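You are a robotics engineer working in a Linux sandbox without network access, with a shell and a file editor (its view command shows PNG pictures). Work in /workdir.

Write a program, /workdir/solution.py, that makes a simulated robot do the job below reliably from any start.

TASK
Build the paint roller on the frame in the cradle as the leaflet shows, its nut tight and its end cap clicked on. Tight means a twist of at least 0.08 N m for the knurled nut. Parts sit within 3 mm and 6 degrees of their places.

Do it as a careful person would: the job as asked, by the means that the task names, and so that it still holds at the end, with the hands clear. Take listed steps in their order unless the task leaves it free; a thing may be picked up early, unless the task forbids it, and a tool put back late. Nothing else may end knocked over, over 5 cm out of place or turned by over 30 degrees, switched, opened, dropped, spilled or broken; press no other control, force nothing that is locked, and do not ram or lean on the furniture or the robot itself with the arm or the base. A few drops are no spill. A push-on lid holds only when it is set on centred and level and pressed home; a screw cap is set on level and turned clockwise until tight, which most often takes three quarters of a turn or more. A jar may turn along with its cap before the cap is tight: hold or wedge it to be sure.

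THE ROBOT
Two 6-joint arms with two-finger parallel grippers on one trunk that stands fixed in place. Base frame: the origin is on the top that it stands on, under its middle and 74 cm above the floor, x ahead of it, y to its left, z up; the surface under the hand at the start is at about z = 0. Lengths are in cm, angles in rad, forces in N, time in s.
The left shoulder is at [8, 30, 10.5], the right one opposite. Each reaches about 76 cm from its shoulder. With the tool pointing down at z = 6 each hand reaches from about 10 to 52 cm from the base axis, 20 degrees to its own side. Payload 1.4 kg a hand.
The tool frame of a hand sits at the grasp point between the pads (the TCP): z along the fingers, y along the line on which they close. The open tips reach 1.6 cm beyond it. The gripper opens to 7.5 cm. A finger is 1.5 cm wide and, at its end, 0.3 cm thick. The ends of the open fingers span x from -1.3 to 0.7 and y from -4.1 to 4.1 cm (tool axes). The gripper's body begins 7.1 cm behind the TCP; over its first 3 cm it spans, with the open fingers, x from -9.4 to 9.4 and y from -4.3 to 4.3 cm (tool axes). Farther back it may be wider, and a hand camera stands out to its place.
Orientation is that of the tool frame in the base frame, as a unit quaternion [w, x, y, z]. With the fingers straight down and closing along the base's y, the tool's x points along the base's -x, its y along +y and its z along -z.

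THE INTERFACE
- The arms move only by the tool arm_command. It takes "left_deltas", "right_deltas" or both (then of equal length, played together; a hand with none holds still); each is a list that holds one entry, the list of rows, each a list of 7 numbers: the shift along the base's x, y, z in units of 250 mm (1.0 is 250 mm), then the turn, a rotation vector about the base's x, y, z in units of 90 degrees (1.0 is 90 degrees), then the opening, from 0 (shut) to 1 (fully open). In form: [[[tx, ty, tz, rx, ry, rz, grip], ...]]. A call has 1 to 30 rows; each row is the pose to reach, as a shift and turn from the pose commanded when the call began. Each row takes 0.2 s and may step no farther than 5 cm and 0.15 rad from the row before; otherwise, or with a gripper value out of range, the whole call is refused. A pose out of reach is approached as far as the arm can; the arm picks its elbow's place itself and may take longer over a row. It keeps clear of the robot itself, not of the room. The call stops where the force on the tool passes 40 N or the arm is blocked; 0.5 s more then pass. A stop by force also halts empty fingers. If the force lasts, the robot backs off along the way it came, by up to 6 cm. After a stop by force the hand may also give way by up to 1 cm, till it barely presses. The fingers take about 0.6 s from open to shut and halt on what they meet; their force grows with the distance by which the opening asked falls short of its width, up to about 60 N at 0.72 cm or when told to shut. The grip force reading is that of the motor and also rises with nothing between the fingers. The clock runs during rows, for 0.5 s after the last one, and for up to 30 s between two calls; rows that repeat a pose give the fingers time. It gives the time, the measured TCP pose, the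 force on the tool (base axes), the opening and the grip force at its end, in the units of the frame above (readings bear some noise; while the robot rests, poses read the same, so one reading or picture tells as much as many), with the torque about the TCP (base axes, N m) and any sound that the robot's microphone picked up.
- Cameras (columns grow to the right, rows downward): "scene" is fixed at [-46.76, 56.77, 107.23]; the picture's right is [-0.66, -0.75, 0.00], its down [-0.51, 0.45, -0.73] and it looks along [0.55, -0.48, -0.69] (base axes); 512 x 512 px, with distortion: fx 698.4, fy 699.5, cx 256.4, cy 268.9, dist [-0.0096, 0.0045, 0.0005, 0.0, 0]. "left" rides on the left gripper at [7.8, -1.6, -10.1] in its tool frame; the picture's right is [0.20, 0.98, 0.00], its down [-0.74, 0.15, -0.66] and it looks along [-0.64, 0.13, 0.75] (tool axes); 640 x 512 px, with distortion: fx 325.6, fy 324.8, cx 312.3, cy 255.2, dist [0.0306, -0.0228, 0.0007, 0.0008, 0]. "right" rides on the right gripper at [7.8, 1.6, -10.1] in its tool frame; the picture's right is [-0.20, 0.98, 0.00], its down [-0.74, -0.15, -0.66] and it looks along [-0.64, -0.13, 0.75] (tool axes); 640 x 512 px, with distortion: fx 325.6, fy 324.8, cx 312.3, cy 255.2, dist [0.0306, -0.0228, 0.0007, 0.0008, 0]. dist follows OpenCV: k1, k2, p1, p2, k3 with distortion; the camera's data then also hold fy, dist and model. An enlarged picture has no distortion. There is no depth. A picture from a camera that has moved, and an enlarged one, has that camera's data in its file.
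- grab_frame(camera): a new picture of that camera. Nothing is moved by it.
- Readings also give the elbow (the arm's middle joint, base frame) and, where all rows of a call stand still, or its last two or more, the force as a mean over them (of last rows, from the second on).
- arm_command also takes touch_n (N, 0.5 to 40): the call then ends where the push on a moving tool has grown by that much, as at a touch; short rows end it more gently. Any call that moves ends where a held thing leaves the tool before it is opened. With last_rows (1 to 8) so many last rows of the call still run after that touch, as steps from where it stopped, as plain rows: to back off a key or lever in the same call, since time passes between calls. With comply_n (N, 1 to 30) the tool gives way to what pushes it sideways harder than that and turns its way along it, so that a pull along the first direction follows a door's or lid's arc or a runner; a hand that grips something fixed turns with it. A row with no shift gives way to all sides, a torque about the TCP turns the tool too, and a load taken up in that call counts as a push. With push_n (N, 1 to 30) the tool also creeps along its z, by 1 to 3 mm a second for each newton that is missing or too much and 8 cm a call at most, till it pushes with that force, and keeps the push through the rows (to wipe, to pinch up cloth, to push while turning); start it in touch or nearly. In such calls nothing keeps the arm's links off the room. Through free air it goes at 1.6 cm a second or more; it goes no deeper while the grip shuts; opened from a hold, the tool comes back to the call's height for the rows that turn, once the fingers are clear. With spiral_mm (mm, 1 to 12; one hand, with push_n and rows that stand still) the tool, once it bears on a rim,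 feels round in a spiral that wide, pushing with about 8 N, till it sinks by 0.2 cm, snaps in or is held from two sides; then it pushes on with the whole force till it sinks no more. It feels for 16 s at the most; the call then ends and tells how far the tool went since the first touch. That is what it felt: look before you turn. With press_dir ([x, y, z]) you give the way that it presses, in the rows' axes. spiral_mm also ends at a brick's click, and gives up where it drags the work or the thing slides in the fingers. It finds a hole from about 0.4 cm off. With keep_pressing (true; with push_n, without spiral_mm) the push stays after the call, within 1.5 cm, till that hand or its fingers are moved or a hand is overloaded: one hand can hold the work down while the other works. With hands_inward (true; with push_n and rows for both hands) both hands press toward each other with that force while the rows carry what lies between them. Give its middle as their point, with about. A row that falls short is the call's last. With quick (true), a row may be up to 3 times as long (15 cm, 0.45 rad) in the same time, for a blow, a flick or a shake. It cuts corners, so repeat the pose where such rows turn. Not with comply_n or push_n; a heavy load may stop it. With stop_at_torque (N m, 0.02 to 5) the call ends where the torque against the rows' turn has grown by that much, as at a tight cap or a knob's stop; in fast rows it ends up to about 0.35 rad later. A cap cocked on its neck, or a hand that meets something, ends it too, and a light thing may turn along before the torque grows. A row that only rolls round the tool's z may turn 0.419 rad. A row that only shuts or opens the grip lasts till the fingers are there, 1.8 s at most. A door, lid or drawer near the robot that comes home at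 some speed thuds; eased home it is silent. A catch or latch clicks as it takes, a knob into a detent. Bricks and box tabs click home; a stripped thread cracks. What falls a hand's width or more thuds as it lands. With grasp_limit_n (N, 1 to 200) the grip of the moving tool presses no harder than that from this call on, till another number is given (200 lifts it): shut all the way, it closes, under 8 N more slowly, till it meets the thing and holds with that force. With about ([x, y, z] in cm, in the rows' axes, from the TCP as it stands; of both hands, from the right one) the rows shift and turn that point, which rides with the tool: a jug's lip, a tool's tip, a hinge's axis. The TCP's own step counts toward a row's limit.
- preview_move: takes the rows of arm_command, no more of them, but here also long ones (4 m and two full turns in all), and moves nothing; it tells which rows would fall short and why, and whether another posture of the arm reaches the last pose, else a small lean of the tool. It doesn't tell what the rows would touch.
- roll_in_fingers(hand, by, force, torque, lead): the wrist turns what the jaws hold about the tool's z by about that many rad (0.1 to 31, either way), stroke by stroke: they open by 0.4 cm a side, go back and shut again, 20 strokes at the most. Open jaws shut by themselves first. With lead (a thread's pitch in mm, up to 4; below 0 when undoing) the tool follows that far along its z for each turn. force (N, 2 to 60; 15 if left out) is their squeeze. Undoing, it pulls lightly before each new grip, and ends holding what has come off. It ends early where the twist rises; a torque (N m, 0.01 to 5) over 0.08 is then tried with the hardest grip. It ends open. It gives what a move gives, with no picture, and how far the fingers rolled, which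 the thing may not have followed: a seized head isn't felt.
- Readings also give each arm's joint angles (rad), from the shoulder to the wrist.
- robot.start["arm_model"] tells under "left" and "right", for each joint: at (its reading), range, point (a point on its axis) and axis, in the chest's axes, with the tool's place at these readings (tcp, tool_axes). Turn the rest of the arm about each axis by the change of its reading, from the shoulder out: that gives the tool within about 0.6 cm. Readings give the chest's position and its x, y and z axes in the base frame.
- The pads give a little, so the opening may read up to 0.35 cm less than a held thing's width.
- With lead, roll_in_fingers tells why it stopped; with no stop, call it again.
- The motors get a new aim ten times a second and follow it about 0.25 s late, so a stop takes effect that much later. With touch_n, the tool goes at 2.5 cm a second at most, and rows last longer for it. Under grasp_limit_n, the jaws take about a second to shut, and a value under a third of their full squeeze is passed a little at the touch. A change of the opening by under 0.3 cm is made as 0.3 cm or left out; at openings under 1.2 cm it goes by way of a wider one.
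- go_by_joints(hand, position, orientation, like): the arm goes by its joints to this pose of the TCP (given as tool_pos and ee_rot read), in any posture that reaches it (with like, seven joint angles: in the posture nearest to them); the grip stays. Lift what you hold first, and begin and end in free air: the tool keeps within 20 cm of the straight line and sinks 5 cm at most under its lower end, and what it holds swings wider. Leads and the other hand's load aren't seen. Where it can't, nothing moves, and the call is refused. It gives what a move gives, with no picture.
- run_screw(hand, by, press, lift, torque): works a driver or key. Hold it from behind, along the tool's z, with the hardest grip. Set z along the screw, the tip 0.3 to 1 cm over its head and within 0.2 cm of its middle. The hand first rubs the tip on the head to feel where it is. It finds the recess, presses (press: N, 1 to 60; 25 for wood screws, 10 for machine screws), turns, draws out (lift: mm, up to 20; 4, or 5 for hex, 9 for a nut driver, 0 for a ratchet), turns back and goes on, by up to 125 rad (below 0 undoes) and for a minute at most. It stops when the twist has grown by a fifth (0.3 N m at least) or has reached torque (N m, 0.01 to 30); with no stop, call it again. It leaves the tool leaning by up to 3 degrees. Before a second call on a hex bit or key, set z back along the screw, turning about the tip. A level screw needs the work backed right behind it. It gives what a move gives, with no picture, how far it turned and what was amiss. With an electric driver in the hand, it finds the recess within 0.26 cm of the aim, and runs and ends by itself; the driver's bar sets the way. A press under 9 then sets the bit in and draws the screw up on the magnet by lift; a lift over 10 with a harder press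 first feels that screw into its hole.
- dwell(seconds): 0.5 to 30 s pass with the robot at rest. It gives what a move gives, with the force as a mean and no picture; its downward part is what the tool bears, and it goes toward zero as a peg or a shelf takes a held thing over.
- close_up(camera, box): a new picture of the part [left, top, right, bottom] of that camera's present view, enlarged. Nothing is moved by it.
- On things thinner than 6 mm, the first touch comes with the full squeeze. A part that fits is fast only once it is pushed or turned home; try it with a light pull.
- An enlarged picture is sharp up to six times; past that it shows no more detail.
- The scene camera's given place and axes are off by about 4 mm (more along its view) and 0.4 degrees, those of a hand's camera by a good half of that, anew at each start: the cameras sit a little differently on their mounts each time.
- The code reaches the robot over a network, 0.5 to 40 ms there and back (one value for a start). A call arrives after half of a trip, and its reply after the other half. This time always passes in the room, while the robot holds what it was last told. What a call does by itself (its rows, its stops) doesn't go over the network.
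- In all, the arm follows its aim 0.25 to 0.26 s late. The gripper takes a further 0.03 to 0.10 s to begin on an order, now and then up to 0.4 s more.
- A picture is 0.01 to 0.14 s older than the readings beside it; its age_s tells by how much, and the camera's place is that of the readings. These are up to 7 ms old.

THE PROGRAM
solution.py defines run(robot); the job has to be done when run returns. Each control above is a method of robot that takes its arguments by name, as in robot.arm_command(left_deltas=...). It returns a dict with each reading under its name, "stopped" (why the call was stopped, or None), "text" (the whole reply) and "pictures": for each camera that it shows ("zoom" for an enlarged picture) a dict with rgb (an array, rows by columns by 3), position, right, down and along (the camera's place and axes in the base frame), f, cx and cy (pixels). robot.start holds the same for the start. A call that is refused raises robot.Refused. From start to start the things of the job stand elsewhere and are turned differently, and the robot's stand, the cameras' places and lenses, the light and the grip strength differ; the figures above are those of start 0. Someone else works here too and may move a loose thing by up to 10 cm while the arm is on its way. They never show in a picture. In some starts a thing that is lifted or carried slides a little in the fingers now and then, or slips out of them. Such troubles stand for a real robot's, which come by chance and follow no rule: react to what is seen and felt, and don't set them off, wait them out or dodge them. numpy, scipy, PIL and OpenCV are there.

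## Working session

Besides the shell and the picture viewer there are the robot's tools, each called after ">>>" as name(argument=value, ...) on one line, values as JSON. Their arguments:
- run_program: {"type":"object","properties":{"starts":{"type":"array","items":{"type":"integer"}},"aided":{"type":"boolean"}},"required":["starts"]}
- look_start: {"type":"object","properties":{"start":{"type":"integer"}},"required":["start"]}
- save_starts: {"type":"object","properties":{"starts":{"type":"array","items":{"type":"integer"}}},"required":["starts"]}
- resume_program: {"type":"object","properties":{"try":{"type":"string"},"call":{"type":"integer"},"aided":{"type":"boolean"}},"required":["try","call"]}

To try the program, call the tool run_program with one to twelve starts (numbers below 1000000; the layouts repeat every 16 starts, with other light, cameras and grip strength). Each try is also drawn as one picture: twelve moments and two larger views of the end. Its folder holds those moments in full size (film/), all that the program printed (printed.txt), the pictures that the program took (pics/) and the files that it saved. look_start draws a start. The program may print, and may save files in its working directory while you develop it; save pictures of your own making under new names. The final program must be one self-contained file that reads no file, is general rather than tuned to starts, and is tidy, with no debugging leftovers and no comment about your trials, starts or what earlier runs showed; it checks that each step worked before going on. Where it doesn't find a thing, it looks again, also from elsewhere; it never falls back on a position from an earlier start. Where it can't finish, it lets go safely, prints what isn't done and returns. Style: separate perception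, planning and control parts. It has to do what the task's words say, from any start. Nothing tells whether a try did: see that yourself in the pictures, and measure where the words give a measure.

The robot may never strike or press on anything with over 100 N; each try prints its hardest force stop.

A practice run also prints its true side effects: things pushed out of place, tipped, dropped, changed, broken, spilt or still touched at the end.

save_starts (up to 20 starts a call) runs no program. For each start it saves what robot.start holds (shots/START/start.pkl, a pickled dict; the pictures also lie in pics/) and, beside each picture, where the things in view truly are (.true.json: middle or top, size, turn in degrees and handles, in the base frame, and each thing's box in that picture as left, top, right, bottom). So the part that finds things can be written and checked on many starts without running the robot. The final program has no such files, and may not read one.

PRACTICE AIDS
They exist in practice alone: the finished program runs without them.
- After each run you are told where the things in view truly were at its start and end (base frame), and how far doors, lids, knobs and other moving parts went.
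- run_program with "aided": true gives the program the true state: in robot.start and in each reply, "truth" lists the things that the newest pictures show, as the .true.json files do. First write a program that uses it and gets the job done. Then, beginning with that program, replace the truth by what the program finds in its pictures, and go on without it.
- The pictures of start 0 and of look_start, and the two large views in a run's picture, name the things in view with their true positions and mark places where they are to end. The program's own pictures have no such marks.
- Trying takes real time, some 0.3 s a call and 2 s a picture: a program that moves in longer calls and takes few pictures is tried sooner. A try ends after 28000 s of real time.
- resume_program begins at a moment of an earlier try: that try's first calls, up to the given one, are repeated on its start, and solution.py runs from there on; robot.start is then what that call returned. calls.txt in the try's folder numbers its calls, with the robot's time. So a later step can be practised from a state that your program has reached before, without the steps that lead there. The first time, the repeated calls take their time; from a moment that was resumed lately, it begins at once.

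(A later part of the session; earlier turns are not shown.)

```bash
cd /workdir && cat dev/build.py && cat dev/p0_geometry.py dev/p1_kin.py
```

```text
import sys,glob
src=''.join(open(f).read() for f in sorted(glob.glob('/workdir/dev/p[0-9]_*.py')))
for f in sys.argv[1:]: src+='\n\n'+open('/workdir/dev/'+f).read()
open('/workdir/solution.py','w').write(src)
compile(src,'solution.py','exec'); print(len(src.splitlines()),'lines')
import functools
import heapq
import itertools
import math

import cv2
import numpy as np
from scipy.optimize import lsq_linear
from scipy.spatial import ConvexHull
from scipy.spatial.transform import Rotation

# ======================================================================================
# Geometry.  Lengths are in cm, angles in rad, poses are 4 x 4 matrices.
# ======================================================================================

DEG = math.pi / 180
QUARTER = math.pi / 2
EX, EY, EZ = np.eye(3)


def pose(position=(0, 0, 0), rotation=None):
    matrix = np.eye(4)
    matrix[:3, 3] = position
    if rotation is not None:
        matrix[:3, :3] = rotation
    return matrix


def raised(height):
    return pose(height * EZ)


def turn(vector):
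    return cv2.Rodrigues(np.asarray(vector, float))[0]


def turn_vector(rotation):
    return Rotation.from_matrix(rotation).as_rotvec()


def turn_onto(a, b):
    """The shortest rotation that takes direction a to direction b."""
    axis = np.cross(a, b)
    return turn(unit(axis) * math.atan2(np.linalg.norm(axis), np.dot(a, b)))


def twist(x):
    """The pose of six numbers: a shift and a rotation vector."""
    return pose(x[:3], turn(x[3:]))


def untwist(matrix):
    return np.r_[matrix[:3, 3], turn_vector(matrix[:3, :3])]


def inverse(matrix):
    return pose(-matrix[:3, :3].T @ matrix[:3, 3], matrix[:3, :3].T)


def carry(matrix, points):
    return np.asarray(points, float) @ matrix[:3, :3].T + matrix[:3, 3]


def carry_twists(matrix, twists):
    """Twists, as columns, given anew in the frame in which theirs has this pose."""
    turns = matrix[:3, :3] @ twists[3:]
    return np.vstack([matrix[:3, :3] @ twists[:3] + np.cross(matrix[:3, 3], turns.T).T, turns])


def unit(vectors):
    vectors = np.asarray(vectors, float)
    return vectors / np.maximum(np.linalg.norm(vectors, axis=-1, keepdims=True), 1e-12)


def angle_between(a, b):
    return math.atan2(np.linalg.norm(np.cross(a, b)), np.dot(a, b))


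def ring(radius, height, count):
    a = (np.arange(count) + 0.5) * 2 * math.pi / count
    return np.c_[radius * np.cos(a), radius * np.sin(a), np.full(count, float(height))]


class Hull:
    """A convex solid."""

    def __init__(self, corners):
        self.corners = np.asarray(corners, float)
        planes = ConvexHull(self.corners).equations
        _, distinct = np.unique(planes.round(5), axis=0, return_index=True)
        self.normals, self.offsets = planes[distinct, :3], planes[distinct, 3]

    def clearance(self, points):
        """About how far outside the points lie; below zero inside."""
        return (points @ self.normals.T + self.offsets).max(-1)

    def hides(self, eye, points, margin):
        """Which sight lines from the eye pass through the solid, grown by the margin."""
        start = self.normals @ eye + self.offsets - margin
        rate = (points - eye) @ self.normals.T
        crossing = -start / np.where(np.abs(rate) < 1e-9, 1e-9, rate)
        enter = np.where(rate < 0, crossing, 0).max(1)
        leave = np.where(rate >= 0, crossing, 1).min(1)
        return np.maximum(enter, 0) < np.minimum(leave, 1)


class Shape:
    """A rigid thing as the edges that a camera sees of it and the solids that hide them."""

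    def __init__(self):
        self.solids, self.lines, self.circles, self.cones = [], [], [], []

    def box(self, xs, ys, zs):
        self.solids.append(Hull([[x, y, z] for x in xs for y in ys for z in zs]))
        self.lines += [((xs[0], y, z), (xs[1], y, z)) for y in ys for z in zs]
        self.lines += [((x, ys[0], z), (x, ys[1], z)) for x in xs for z in zs]
        self.lines += [((x, y, zs[0]), (x, y, zs[1])) for x in xs for y in ys]
        return self

    def solid(self, corners, lines=()):
        """A convex body; lines lists the pairs of its corners that edges join."""
        self.solids.append(Hull(corners))
        self.lines += [(corners[a], corners[b]) for a, b in lines]
        return self

    def lathe(self, profile, origin=(0, 0, 0), axis=EZ, rims=None):
        """A convex body of revolution from (radius, height) pairs; rims picks its sharp ones."""
        frame = pose(origin, turn_onto(EZ, unit(axis)))
        self.solids.append(Hull(carry(frame, np.vstack([ring(r, h, 24) for r, h in profile]))))
        self.cones += [(frame, a, b) for a, b in zip(profile, profile[1:])]
        self.circles += [(frame, *profile[i]) for i in (range(len(profile)) if rims is None else rims)]
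        return self

    def circle(self, radius, height):
        self.circles.append((np.eye(4), radius, height))
        return self

    def limbs(self, eye):
        """The straight outlines of the round bodies, as seen from the eye."""
        for frame, (r0, h0), (r1, h1) in self.cones:
            x, y, z = carry(inverse(frame), eye)
            cosine = (r0 + (r1 - r0) * (z - h0) / (h1 - h0)) / max(math.hypot(x, y), 1e-6)
            if abs(cosine) < 1:
                for side in (-1, 1):
                    a = math.atan2(y, x) + side * math.acos(cosine)
                    yield carry(frame, [[r * math.cos(a), r * math.sin(a), h] for r, h in ((r0, h0), (r1, h1))])

    def edges(self, eye, step):
        """Points on the visible edges, about one step apart, and the edges' directions there."""
        points, tangents = [], []
        for a, b in self.lines + list(self.limbs(eye)):
            span = np.subtract(b, a)
            count = round(np.linalg.norm(span) / step)
            if count:
                points.append(a + np.outer((np.arange(count) + 0.5) / count, span))
                tangents.append(np.tile(unit(span), (count, 1)))
        for frame, radius, height in self.circles:
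            around = ring(radius, height, max(10, int(2 * math.pi * radius / step)))
            points.append(carry(frame, around))
            tangents.append(unit(np.cross(EZ, around)) @ frame[:3, :3].T)
        points, tangents = np.vstack(points), np.vstack(tangents)
        seen = ~self.hides(eye, points, -0.008)
        return points[seen], tangents[seen]

    def hides(self, eye, points, margin):
        hidden = np.zeros(len(points), bool)
        for solid in self.solids:
            hidden |= solid.hides(eye, points, margin)
        return hidden


class Chain:
    """An arm's joints, from the model that the robot gives."""

    def __init__(self, model, chest):
        self.real = [i for i, axis in enumerate(model["axis"]) if np.linalg.norm(axis) > 0.5]
        self.axes = unit(np.array(model["axis"])[self.real]) @ chest[:3, :3].T
        self.points = carry(chest, np.array(model["point"])[self.real])
        self.home = np.array(model["at"])[self.real]
        self.limits = np.array(model["range"])[self.real]
        self.tool = chest @ pose(model["tcp"], Rotation.from_matrix(np.transpose(model["tool_axes"])).as_matrix())
        self.foot = self.points[0, :2]

    def forward(self, angles):
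        """The tool's pose, and each joint's axis and a point on it."""
        moved, axes, points = np.eye(4), [], []
        for axis, point, angle in zip(self.axes, self.points, angles - self.home):
            axes.append(moved[:3, :3] @ axis)
            points.append(carry(moved, point))
            rotation = turn(axis * angle)
            moved = moved @ pose(point - rotation @ point, rotation)
        return moved @ self.tool, np.array(axes), np.array(points)

    def jacobian(self, angles):
        """The tool's pose, and its twist in its own axes per radian of each joint."""
        tool, axes, points = self.forward(angles)
        return tool, np.c_[np.cross(axes, tool[:3, 3] - points) @ tool[:3, :3], axes @ tool[:3, :3]].T

    def solve(self, target, near=None):
        """The joint angles for a tool pose, whatever the limits; None if it is too far."""
        if near is None:
            near = self.home.copy()
            bearing = self.bearing(target[:3, 3])
            near[0] += bearing * self.axes[0, 2]
            heading = math.atan2(-target[0, 1], target[1, 1])
            near[5] += math.remainder(heading - bearing, 2 * math.pi) * self.axes[5, 2]
        angles = np.array(near, float)
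        for _ in range(20):
            tool, jacobian = self.jacobian(angles)
            miss = untwist(inverse(tool) @ target)
            if np.abs(miss).max() < 1e-4:
                return angles
            step = np.linalg.lstsq(jacobian, miss, rcond=None)[0]
            angles += step / max(1.0, np.abs(step).max() / 0.5)
        return None

    def nearest(self, target, near, margin):
        """The joint angles within the limits that come nearest to a tool pose; its place counts most."""
        angles, weights = self.limited(near, margin), np.r_[1.0, 1.0, 1.0, 3.0, 3.0, 3.0]
        for _ in range(20):
            tool, jacobian = self.jacobian(angles)
            room = np.clip((self.limits + [margin, -margin]).T - angles, -0.3, 0.3)
            step = lsq_linear(weights[:, None] * jacobian, weights * untwist(inverse(tool) @ target), room, "bvls").x
            angles = angles + step
            if np.abs(step).max() < 1e-4:
                break
        return angles

    def margin(self, angles):
        """How far the joint nearest to its limit is from it."""
        if angles is None:
            return -math.pi
        return min((angles - self.limits[:, 0]).min(), (self.limits[:, 1] - angles).min())

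    def limited(self, angles, margin):
        return np.clip(angles, self.limits[:, 0] + margin, self.limits[:, 1] - margin)

    def bearing(self, point):
        return math.atan2(point[1] - self.foot[1], point[0] - self.foot[0])


class PoseErrors:
    """Learns how an arm's true tool pose differs from the one that it reads.

    The causes are offsets of the joints, their sag under load, and the place of the arm's foot.
    """

    SIGMAS = np.r_[np.array([1.5, 0.7, 0.7, 2, 2, 2]) * DEG, np.full(3, 0.9 * DEG), 1.2, 1.2, 0.6]
    NOISE = np.r_[np.full(3, 0.1), np.full(3, 0.3 * DEG)]

    def __init__(self, chain):
        self.chain = chain
        self.mean, self.covariance = np.zeros(len(self.SIGMAS)), np.diag(self.SIGMAS ** 2)
        self.rest, self.rest_angles = np.zeros(6), chain.home

    def _effects(self, angles):
        tool, jacobian = self.chain.jacobian(angles)
        _, axes, points = self.chain.forward(angles)
        hand = carry(tool, (-4, 0, -11))
        sag = [jacobian[:, j] * -np.cross(axes[j], hand - points[j])[2] / arm for j, arm in ((1, 35), (2, 25), (3, 10))]
        return np.c_[jacobian, np.transpose(sag), np.vstack([tool[:3, :3].T, np.zeros((3, 3))])]

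    def error(self, angles):
        nearness = math.exp(-((angles - self.rest_angles) ** 2).sum())
        return twist(self._effects(angles) @ self.mean + nearness * self.rest)

    def spread(self, angles):
        """Twists of the tool of one standard deviation each."""
        effects = self._effects(angles)
        return np.linalg.cholesky(effects @ self.covariance @ effects.T + np.diag((2 * self.NOISE) ** 2))

    def learn(self, angles, error):
        effects, seen = self._effects(angles), untwist(error)
        if np.abs(angles - self.rest_angles).max() > 0.08:
            gain = self.covariance @ effects.T @ np.linalg.inv(
                effects @ self.covariance @ effects.T + np.diag(self.NOISE ** 2))
            self.mean = self.mean + gain @ (seen - effects @ self.mean)
            self.covariance = self.covariance - gain @ effects @ self.covariance
            self.rest_angles = angles
        self.rest = seen - effects @ self.mean


def eased(steps):
    """Shares of a way that start and end slowly, for about that many even steps."""
    share = np.linspace(0, 1, math.ceil(1.2 * steps + 0.01) + 1)[1:]
    return share - 0.6 * np.sin(2 * math.pi * share) / (2 * math.pi)
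```

```bash
cd /workdir && cat dev/p2_vision.py dev/p3_models.py
```

```text
# ======================================================================================
# Perception: pictures and the fitting of shapes to them
# ======================================================================================

class View:
    """One picture with its lens.

    camera is its pose, and doubt holds twists of that of one standard deviation each.
    """

    ORIENTATIONS = 8

    def __init__(self, picture):
        self.rgb = np.asarray(picture["rgb"], np.float32)
        self.size = np.array(self.rgb.shape[1::-1])
        axes = np.array([picture["right"], picture["down"], picture["along"]], float).T
        self.camera = pose(picture["position"], Rotation.from_matrix(axes).as_matrix())
        self.focal = np.array([picture["f"], picture.get("fy", picture["f"])], float)
        self.centre = np.array([picture["cx"], picture["cy"]], float)
        self.distortion = np.asarray(picture.get("dist", np.zeros(5)), float)
        self.smooth = cv2.GaussianBlur(self.rgb, (0, 0), 0.7)
        self.doubt = np.diag([0.5, 0.5, 1.0, 0.5 * DEG, 0.5 * DEG, 0.5 * DEG])
        self.covers = []

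    def doubt_of(self, placed):
        """The camera's doubt as twists of a thing that has this pose in the base frame."""
        return carry_twists(inverse(placed) @ self.camera, self.doubt)

    def pixels(self, points):
        """Where points, given in the camera's frame, show."""
        flat = points[..., :2] / np.maximum(points[..., 2:], 0.1)
        return self._distorted(flat) * self.focal + self.centre

    def sample(self, image, points):
        """The image's values at points of the base frame, and which of these are in the picture."""
        seen = carry(inverse(self.camera), points)
        pixels = self.pixels(seen)
        column, row = np.moveaxis(np.clip(np.round(pixels), 0, self.size - 1).astype(int), -1, 0)
        return image[row, column], self.shows(pixels) & (seen[..., 2] > 2)

    def uncovered(self, points, covers, margin):
        """Which points of the base frame neither the view's own covers nor the given ones hide."""
        free = np.ones(len(points), bool)
        for shape, placed in [*((shape, self.camera @ placed) for shape, placed in self.covers), *covers]:
            back = inverse(placed)
            free &= ~shape.hides(carry(back, self.camera[:3, 3]), carry(back, points), margin)
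        return free

    def _distorted(self, flat):
        k1, k2, p1, p2, _ = self.distortion
        x, y = flat[..., 0], flat[..., 1]
        r2 = np.minimum(x * x + y * y, 2.0)
        gain = 1 + k1 * r2 + k2 * r2 * r2
        return np.stack([x * gain + 2 * p1 * x * y + p2 * (r2 + 2 * x * x),
                         y * gain + 2 * p2 * x * y + p1 * (r2 + 2 * y * y)], -1)

    def shows(self, pixels, margin=0):
        return ((pixels >= margin) & (pixels <= self.size - 1 - margin)).all(-1)

    def box_around(self, point, width):
        """The square of pixels that spans so many cm around a point in the camera's frame."""
        side = np.clip(round(width * self.focal[0] / max(point[2], 1)), 64, self.size.min())
        corner = np.clip(np.round(self.pixels(point) - side / 2), 0, self.size - side)
        return [*corner, *(corner + side)]

    def read(self, image, pixels):
        """The image's values at a two-dimensional array of pixels."""
        pixels = np.asarray(pixels, np.float32)
        return cv2.remap(image, pixels[..., 0], pixels[..., 1], cv2.INTER_LINEAR, borderMode=cv2.BORDER_REPLICATE)

    @functools.lru_cache(maxsize=5)
    def edge_map(self, blur):
        """Per direction, how near each pixel is to an edge that runs across that direction."""
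        dx, dy = (cv2.Sobel(self.smooth, cv2.CV_32F, *order) / 8 for order in ((1, 0), (0, 1)))
        xx, yy, xy = (dx * dx).sum(2), (dy * dy).sum(2), (dx * dy).sum(2)
        strength = np.sqrt(np.hypot(xx - yy, 2 * xy))
        strength = strength / (cv2.GaussianBlur(strength, (0, 0), 3) + 3 * np.median(strength) + 1)
        direction = np.arctan2(2 * xy, xx - yy)
        layers = []
        for k in range(self.ORIENTATIONS):
            agreement = np.maximum(np.cos(direction - 2 * math.pi * k / self.ORIENTATIONS), 0) ** 3
            layer = np.minimum(strength, 1) * agreement
            layer = cv2.dilate(layer, cv2.getStructuringElement(cv2.MORPH_ELLIPSE, (int(blur) // 2 * 2 + 1,) * 2))
            layers.append(cv2.GaussianBlur(layer, (0, 0), blur / 2))
        return np.stack(layers)

    def nearest_edges(self, pixels, normals, reach):
        """Along each normal, the distance to the likeliest edge and that edge's contrast."""
        spacing = 0.5 if reach < 8 else 1.0
        along = np.arange(-reach - 1.5, reach + 1.51, spacing)
        line = pixels[:, None] + along[None, :, None] * normals[:, None]
        sideways = normals[:, None, ::-1] * [1, -1]
        profile = sum(self.read(self.smooth, line + k * sideways) for k in (-1.5, 0, 1.5)) / 3
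        lag = int(1 / spacing)
        slope = np.linalg.norm(profile[:, 2 * lag:] - profile[:, :-2 * lag], axis=2) / 2
        along = along[lag:-lag]
        before, here, after = slope[:, :-2], slope[:, 1:-1], slope[:, 2:]
        merit = np.sqrt(here) * np.exp(-(along[1:-1] / reach) ** 2) * ((here >= before) & (here > after))
        rows, best = np.arange(len(pixels)), merit.argmax(1)
        before, here, after = before[rows, best], here[rows, best], after[rows, best]
        fraction = np.clip((after - before) / np.maximum(2 * (2 * here - before - after), 1e-6), -0.5, 0.5)
        return along[1:-1][best] + fraction * spacing, here * (merit[rows, best] > 0)


class Outline:
    """The edges of a shape that one view shows of it, for a pose of the shape in its camera's frame.

    covers lists (shape, pose in the camera's frame) of things that may stand in front.
    """

    def __init__(self, view, shape, placed, covers=(), spacing=5):
        self.view = view
        eye = inverse(placed)[:3, 3]
        step = spacing * max(np.linalg.norm(eye), 8) / view.focal[0]
        points, tangents = shape.edges(eye, step)
        seen = carry(placed, points)
        keep = (seen[:, 2] > 2) & view.shows(view.pixels(seen), 3)
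        keep &= np.linalg.norm(np.cross(unit(points - eye), tangents), axis=1) > 0.25
        for cover, cover_placed in [*view.covers, *covers]:
            back = inverse(cover_placed)
            keep &= ~cover.hides(back[:3, 3], carry(back, seen), 0.08)
        self.points, self.tangents = points[keep], tangents[keep]

    def drawn(self, placed):
        """The points' pixels and the edges' normals in the picture."""
        pixels = self.view.pixels(carry(placed, self.points))
        ahead = self.view.pixels(carry(placed, self.points + 0.02 * self.tangents))
        return pixels, unit(ahead - pixels)[:, ::-1] * [1, -1]

    def equations(self, placed, reach):
        """Edge misses in pixels, their change with a twist of the shape, and their weights."""
        pixels, normals = self.drawn(placed)
        miss, contrast = self.view.nearest_edges(pixels, normals, reach)
        x, y, z = carry(placed, self.points).T
        across = np.c_[normals, -(normals[:, 0] * x + normals[:, 1] * y) / z] * (self.view.focal[0] / z)[:, None]
        across = across @ placed[:3, :3]
        return miss, np.c_[across, np.cross(self.points, across)], np.clip((contrast - 1) / 4, 0, 1)

    def support(self, placed, tolerance):
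        """The share of the points that lie on an edge of the picture; a few points count for little."""
        if len(self.points) == 0:
            return 0.0
        miss, _, weight = self.equations(placed, 3 * tolerance)
        return float(np.sum((np.abs(miss) < tolerance) * np.minimum(2 * weight, 1))) / max(len(miss), 60)


def refine(view, shape, guess, spread, reaches, covers=(), start=None):
    """Draws a shape's pose onto the edges of a picture.

    guess is the expected pose in the camera's frame; the columns of spread are twists of the
    shape of one standard deviation each.  Returns the pose and the support that it finds.
    """
    placed = guess if start is None else start
    to_sigmas = np.linalg.pinv(spread)
    for reach in reaches:
        outline = Outline(view, shape, placed, covers)
        if len(outline.points) < 8:
            return placed, 0.0
        for _ in range(2):
            miss, jacobian, weight = outline.equations(placed, reach)
            jacobian = jacobian @ spread
            gone = to_sigmas @ untwist(inverse(guess) @ placed)
            change = np.zeros(len(gone))
            for scale in (reach / 2, reach / 3, reach / 4):
                trust = weight / (1 + ((miss - jacobian @ change) / scale) ** 2) ** 2 / scale ** 2 / 4
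                normal = jacobian.T @ (jacobian * trust[:, None]) + np.eye(len(gone))
                change = np.linalg.solve(normal, jacobian.T @ (trust * miss) - gone)
            placed = placed @ twist(spread @ change)
    return placed, outline.support(placed, max(1.0, reaches[-1] / 2.5))


def search(view, shape, guess, spread, blurs, covers=(), patches=(), keep=3):
    """The few poses near the guess that best match a picture's edges, found by sampling.

    patches lists (points of the shape, mask): the match gains where these lie on the mask.
    """
    outline = Outline(view, shape, guess, covers, spacing=10)
    if len(outline.points) < 8:
        return [guess]
    normals = outline.drawn(guess)[1]
    layer = np.round(np.arctan2(normals[:, 1], normals[:, 0]) / math.pi * view.ORIENTATIONS).astype(int) % view.ORIENTATIONS
    patches = [(points, 0.15 * cv2.GaussianBlur(mask.astype(np.float32), (0, 0), 2)) for points, mask in patches]
    random = np.random.default_rng(0)

    def lookup(samples, points):
        twists = samples @ spread.T
        turned = Rotation.from_rotvec(twists[:, 3:]).as_matrix()
        moved = points @ (guess[:3, :3] @ turned).transpose(0, 2, 1) + carry(guess, twists[:, :3])[:, None]
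        pixels = np.clip(np.round(view.pixels(moved)), 0, view.size - 1).astype(int)
        return pixels[..., 1], pixels[..., 0]

    def merit(samples, blur):
        value = view.edge_map(blur)[(layer, *lookup(samples, outline.points))].mean(1)
        for points, image in patches:
            value += image[lookup(samples, points)].mean(1)
        return value - 0.002 * (samples ** 2).sum(1)

    samples = random.normal(size=(3000, spread.shape[1])) * 1.2
    for blur in blurs:
        best = samples[np.argsort(-merit(samples, blur))[:40]]
        parents = best[random.integers(len(best), size=(3, 800))]
        samples = np.vstack([best, parents[0] + random.uniform(0.05, 0.6, (800, 1)) * (parents[1] - parents[2])])
    return [guess @ twist(spread @ x) for x in samples[np.argsort(-merit(samples, blurs[-1]))[:keep * 8:8]]]


def fit(view, shape, expected, spread, covers=(), patches=()):
    """A shape's pose in the base frame, found near the expected one, and its support in the picture."""
    to_camera = inverse(view.camera)
    guess, covers = to_camera @ expected, [(cover, to_camera @ placed) for cover, placed in covers]
    outline = Outline(view, shape, guess, covers, spacing=10)
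    if len(outline.points) < 8:
        return expected, 0.0
    pixels = outline.drawn(guess)[0]
    doubt = math.sqrt(sum(((outline.drawn(guess @ twist(x))[0] - pixels) ** 2).mean() for x in spread.T))
    blurs = [blur for blur in (20, 12, 12, 8, 8, 5, 5) if blur < max(doubt, 6)] + [3]
    reaches = (8, 6, 4, 3.5) if view.focal[0] > 900 else (6, 4, 3, 2.5)
    fits = [refine(view, shape, guess, spread, reaches, covers, start)
            for start in search(view, shape, guess, spread, blurs, covers, patches)]
    placed, support = max(fits, key=lambda found: found[1])
    return view.camera @ placed, support


def spread_about(frame, shift, angle):
    """Twists of one standard deviation along and about the axes of a frame, given in the shape's."""
    axes, origin = frame[:3, :3].T, frame[:3, 3]
    shifts = [np.r_[s * axis, 0, 0, 0] for s, axis in zip(np.broadcast_to(shift, 3), axes) if s]
    turns = [a * np.r_[np.cross(origin, axis), axis] for a, axis in zip(np.broadcast_to(angle, 3), axes) if a]
    return np.array(shifts + turns).T


# ======================================================================================
# Perception: what the hand, the cradle and the parts look like
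# ======================================================================================

FULL_OPENING = 7.5
SPINDLE_TIP = 16.4
SHOULDER = 4.0
HANDLE = np.array([[x, y, 9.5] for x in np.arange(12.0, 22.0) for y in (-0.8, 0.8)])


def cradle_shape():
    """The cradle: the origin is on the table under the spindle, x along the frame's handle."""
    shape = Shape().box((-3.0, 24.1), (-2.98, 2.98), (0, 1.19))
    for side in (-1, 1):
        ys = (side * 0.345, side * 1.58)
        shape.box((-1.21, 3.6), ys, (1.19, 2.98))
        shape.box((3.6, 7.77), ys, (1.19, 6.99))
        shape.box((7.77, 19.53), ys, (1.19, 2.98))
        shape.box((19.53, 21.5), (side * 1.355, side * 2.18), (8.155, 9.86))
    shape.box((19.53, 21.5), (-2.18, 2.18), (1.19, 8.155))
    return shape.box((23.09, 24.08), (-2.175, 2.175), (1.19, 9.87))


def frame_shape():
    """The frame's handle and its wire, in the cradle's axes."""
    shape = Shape().lathe([(0.79, 10.81), (1.3, 12.2), (1.3, 21.99), (0.9, 22.96)], (0, 0, 9.486), EX, rims=[0, 3])
    shape.lathe([(0.3, 7.49), (0.3, 10.81)], (0, 0, 9.486), EX, rims=[])
    return shape.lathe([(0.3, 0), (0.3, 7.67)], (4.56, 0, 2.4), (2.93, 0, 7.086), rims=[])


def hand_shape(opening):
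    """The gripper in its tool frame; only the fingers' edges are drawn."""
    shape = Shape()
    tip = [(0.68, 0.012, 1.57), (-0.52, 0.012, 1.57), (0.68, 0.29, 1.57), (-0.52, 0.29, 1.57)]
    waist = [(-2.894, 0.078, -1.137), (0.68, 0.775, -1.137), (0.68, 0.078, -1.137), (-2.894, 0.5, -1.137)]
    knee = [(-4.5, 0.1, -2.7), (0.68, 1.425, -2.7), (0.68, 0.1, -2.7), (-4.5, 0.9, -2.7)]
    root = [(-9.4, 0.2, -5.2), (0.68, 2.466, -5.2), (0.68, 0.2, -5.2), (-9.4, 1.5, -5.2)]
    for side in (-1, 1):
        for corners, lines in ((tip + waist, [(0, 1), (0, 2), (1, 4), (2, 5)]), (waist + knee, [(1, 5)]),
                               (knee + root, [(1, 5)])):
            shape.solid((np.array(corners) + [0, opening / 2, 0]) * [1, side, 1], lines)
        shape.solid([[x, side * (opening / 2 + y), z] for x in (-9.4, 0.7) for y in (0.2, 2.5) for z in (-8.7, -5.2)])
    shape.solid([[x, y, z] for x in (-9.5, 0.7) for y in (-4.3, 4.3) for z in (-8.7, -6.3)])
    return shape


def wrist_solids(camera):
    """What lies behind the palm: the motor, the wrist, and the camera with its stalk."""
    cube = np.array([[x, y, z] for x in (-1, 1) for y in (-1, 1) for z in (-1, 1)], float)
    back = camera[:3, 3] - camera[:3, 2]
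    motor = np.vstack([ring(3.2, -8.7, 8), ring(4.5, -22, 8)]) - 4.3 * EX
    return [Hull(motor), Hull(back + 1.6 * cube @ camera[:3, :3].T), Hull(np.vstack([back + cube, cube + [-2, 0, -13]]))]


def disc(radius, bottom, top, lower_chamfer, upper_chamfer):
    """The profile of a cylinder with chamfered rims, as (radius, height) pairs."""
    profile = [(radius - lower_chamfer, bottom), (radius, bottom + lower_chamfer),
               (radius, top - upper_chamfer), (radius - upper_chamfer, top)]
    return list(dict.fromkeys(profile))


class Kind:
    """A sort of part, made of round bodies; the origin is under its middle.

    openings: the radii of the circles in its top;
    fingertips: how high above the origin the fingers end; width: what they then close on;
    squeeze: their force; least_tilt: their slant, in degrees;
    entry: the height at which it has to be centred to go on; bias: how far outward it is then aimed;
    seat: its final height, unless it is stacked; proud: how far above that it rests until it is turned or pressed;
    reversible: either end may be on top; upright: the kind that this is, if it stands on its head.
    """

    def __init__(self, name, colour, bodies, openings, fingertips, width, squeeze=35, least_tilt=16,
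                 entry=SPINDLE_TIP, bias=-0.05, seat=None, proud=0.0, reversible=True, upright=None):
        self.name, self.colour, self.fingertips, self.width = name, colour, fingertips, width
        self.squeeze, self.least_tilt, self.entry, self.bias = squeeze, least_tilt, entry, bias
        self.seat, self.proud, self.reversible, self.upright = seat, proud, reversible and not upright, upright or self
        self.radius, self.height = np.vstack(bodies).max(0)
        self.tall, self.hollow = bool(self.height > 2 * self.radius), max(openings, default=0) > 1
        self.hull = Hull(np.vstack([ring(r, h, 10) for r, h in np.vstack(bodies)]))
        self.shape = Shape()
        for profile in bodies:
            self.shape.lathe(profile)
        for radius in openings:
            self.shape.circle(radius, self.height)

    def resting(self, foot, heading=0.0, pitch=0.0):
        """The pose of such a part on the table, pitched toward a heading; by a quarter turn it lies."""
        middle = foot + (self.radius * abs(math.sin(pitch)) + self.height / 2 * abs(math.cos(pitch))) * EZ
        return pose(middle, turn(heading * EZ) @ turn(pitch * EY)) @ raised(-self.height / 2)


COLLAR = Kind("collar", "black", [disc(0.9, 0, 0.9, 0.08, 0.08)], [0.415], 0.15, 1.8)
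FLANGED_HUB = Kind("flanged hub", "white", [disc(2.4, 0, 0.4, 0.08, 0.08), disc(1.85, 0.4, 1.8, 0, 0.15)], [0.415], 0.6, 3.7,
                   bias=0.02, reversible=False)
CAGE = Kind("cage", "green", [disc(1.8, 0, 0.25, 0.08, 0), disc(1.765, 0.25, 4.55, 0, 0), disc(1.8, 4.55, 4.8, 0, 0.08)],
            [0.415], 1.8, 3.6, least_tilt=19)
PLAIN_HUB = Kind("plain hub", "white", [disc(1.85, 0, 1.4, 0.2, 0.2)], [0.415], 0.2, 3.7)
NUT = Kind("nut", "yellow", [disc(1.235, 0, 1.1, 0.08, 0.08)], [0.43], 0.15, 2.5, bias=-0.12, proud=0.65)
SLEEVE = Kind("sleeve", "yellow", [disc(2.8, 0, 10.2, 0.45, 0.45)], [2.0, 2.11], 4.2, 5.6,
              squeeze=15, least_tilt=25, entry=12.9, seat=5.2)
CAP = Kind("end cap", "black", [disc(2.3, 0, 0.8, 0.08, 0.1), [(2.215, 1.05), (1.6, 1.2)]], [], 0.15, 4.6,
           bias=-0.13, seat=15.5, proud=0.1, reversible=False)
UPTURNED_HUB = Kind("flanged hub", "white", [disc(1.85, 0, 1.4, 0.15, 0), disc(2.4, 1.4, 1.8, 0.08, 0.08)], [0.415], 0.7, 4.8,
                    upright=FLANGED_HUB)
UPTURNED_CAP = Kind("end cap", "black", [[(1.6, 0), (2.215, 0.15)], disc(2.3, 0.4, 1.2, 0.1, 0.08)], [0.48], 0.15, 4.6, upright=CAP)
LOOK_ALIKES = [(FLANGED_HUB, UPTURNED_HUB, PLAIN_HUB), (CAP, UPTURNED_CAP)]
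CRADLE = cradle_shape()
FRAME = frame_shape()
SPINDLE = Shape().lathe([(0.292, 14.0), (0.292, SPINDLE_TIP - 0.1), (0.2, SPINDLE_TIP)], rims=[0, 2])
SPINDLE.lathe([(0.302, SHOULDER), (0.302, 14.0)], rims=[])
```

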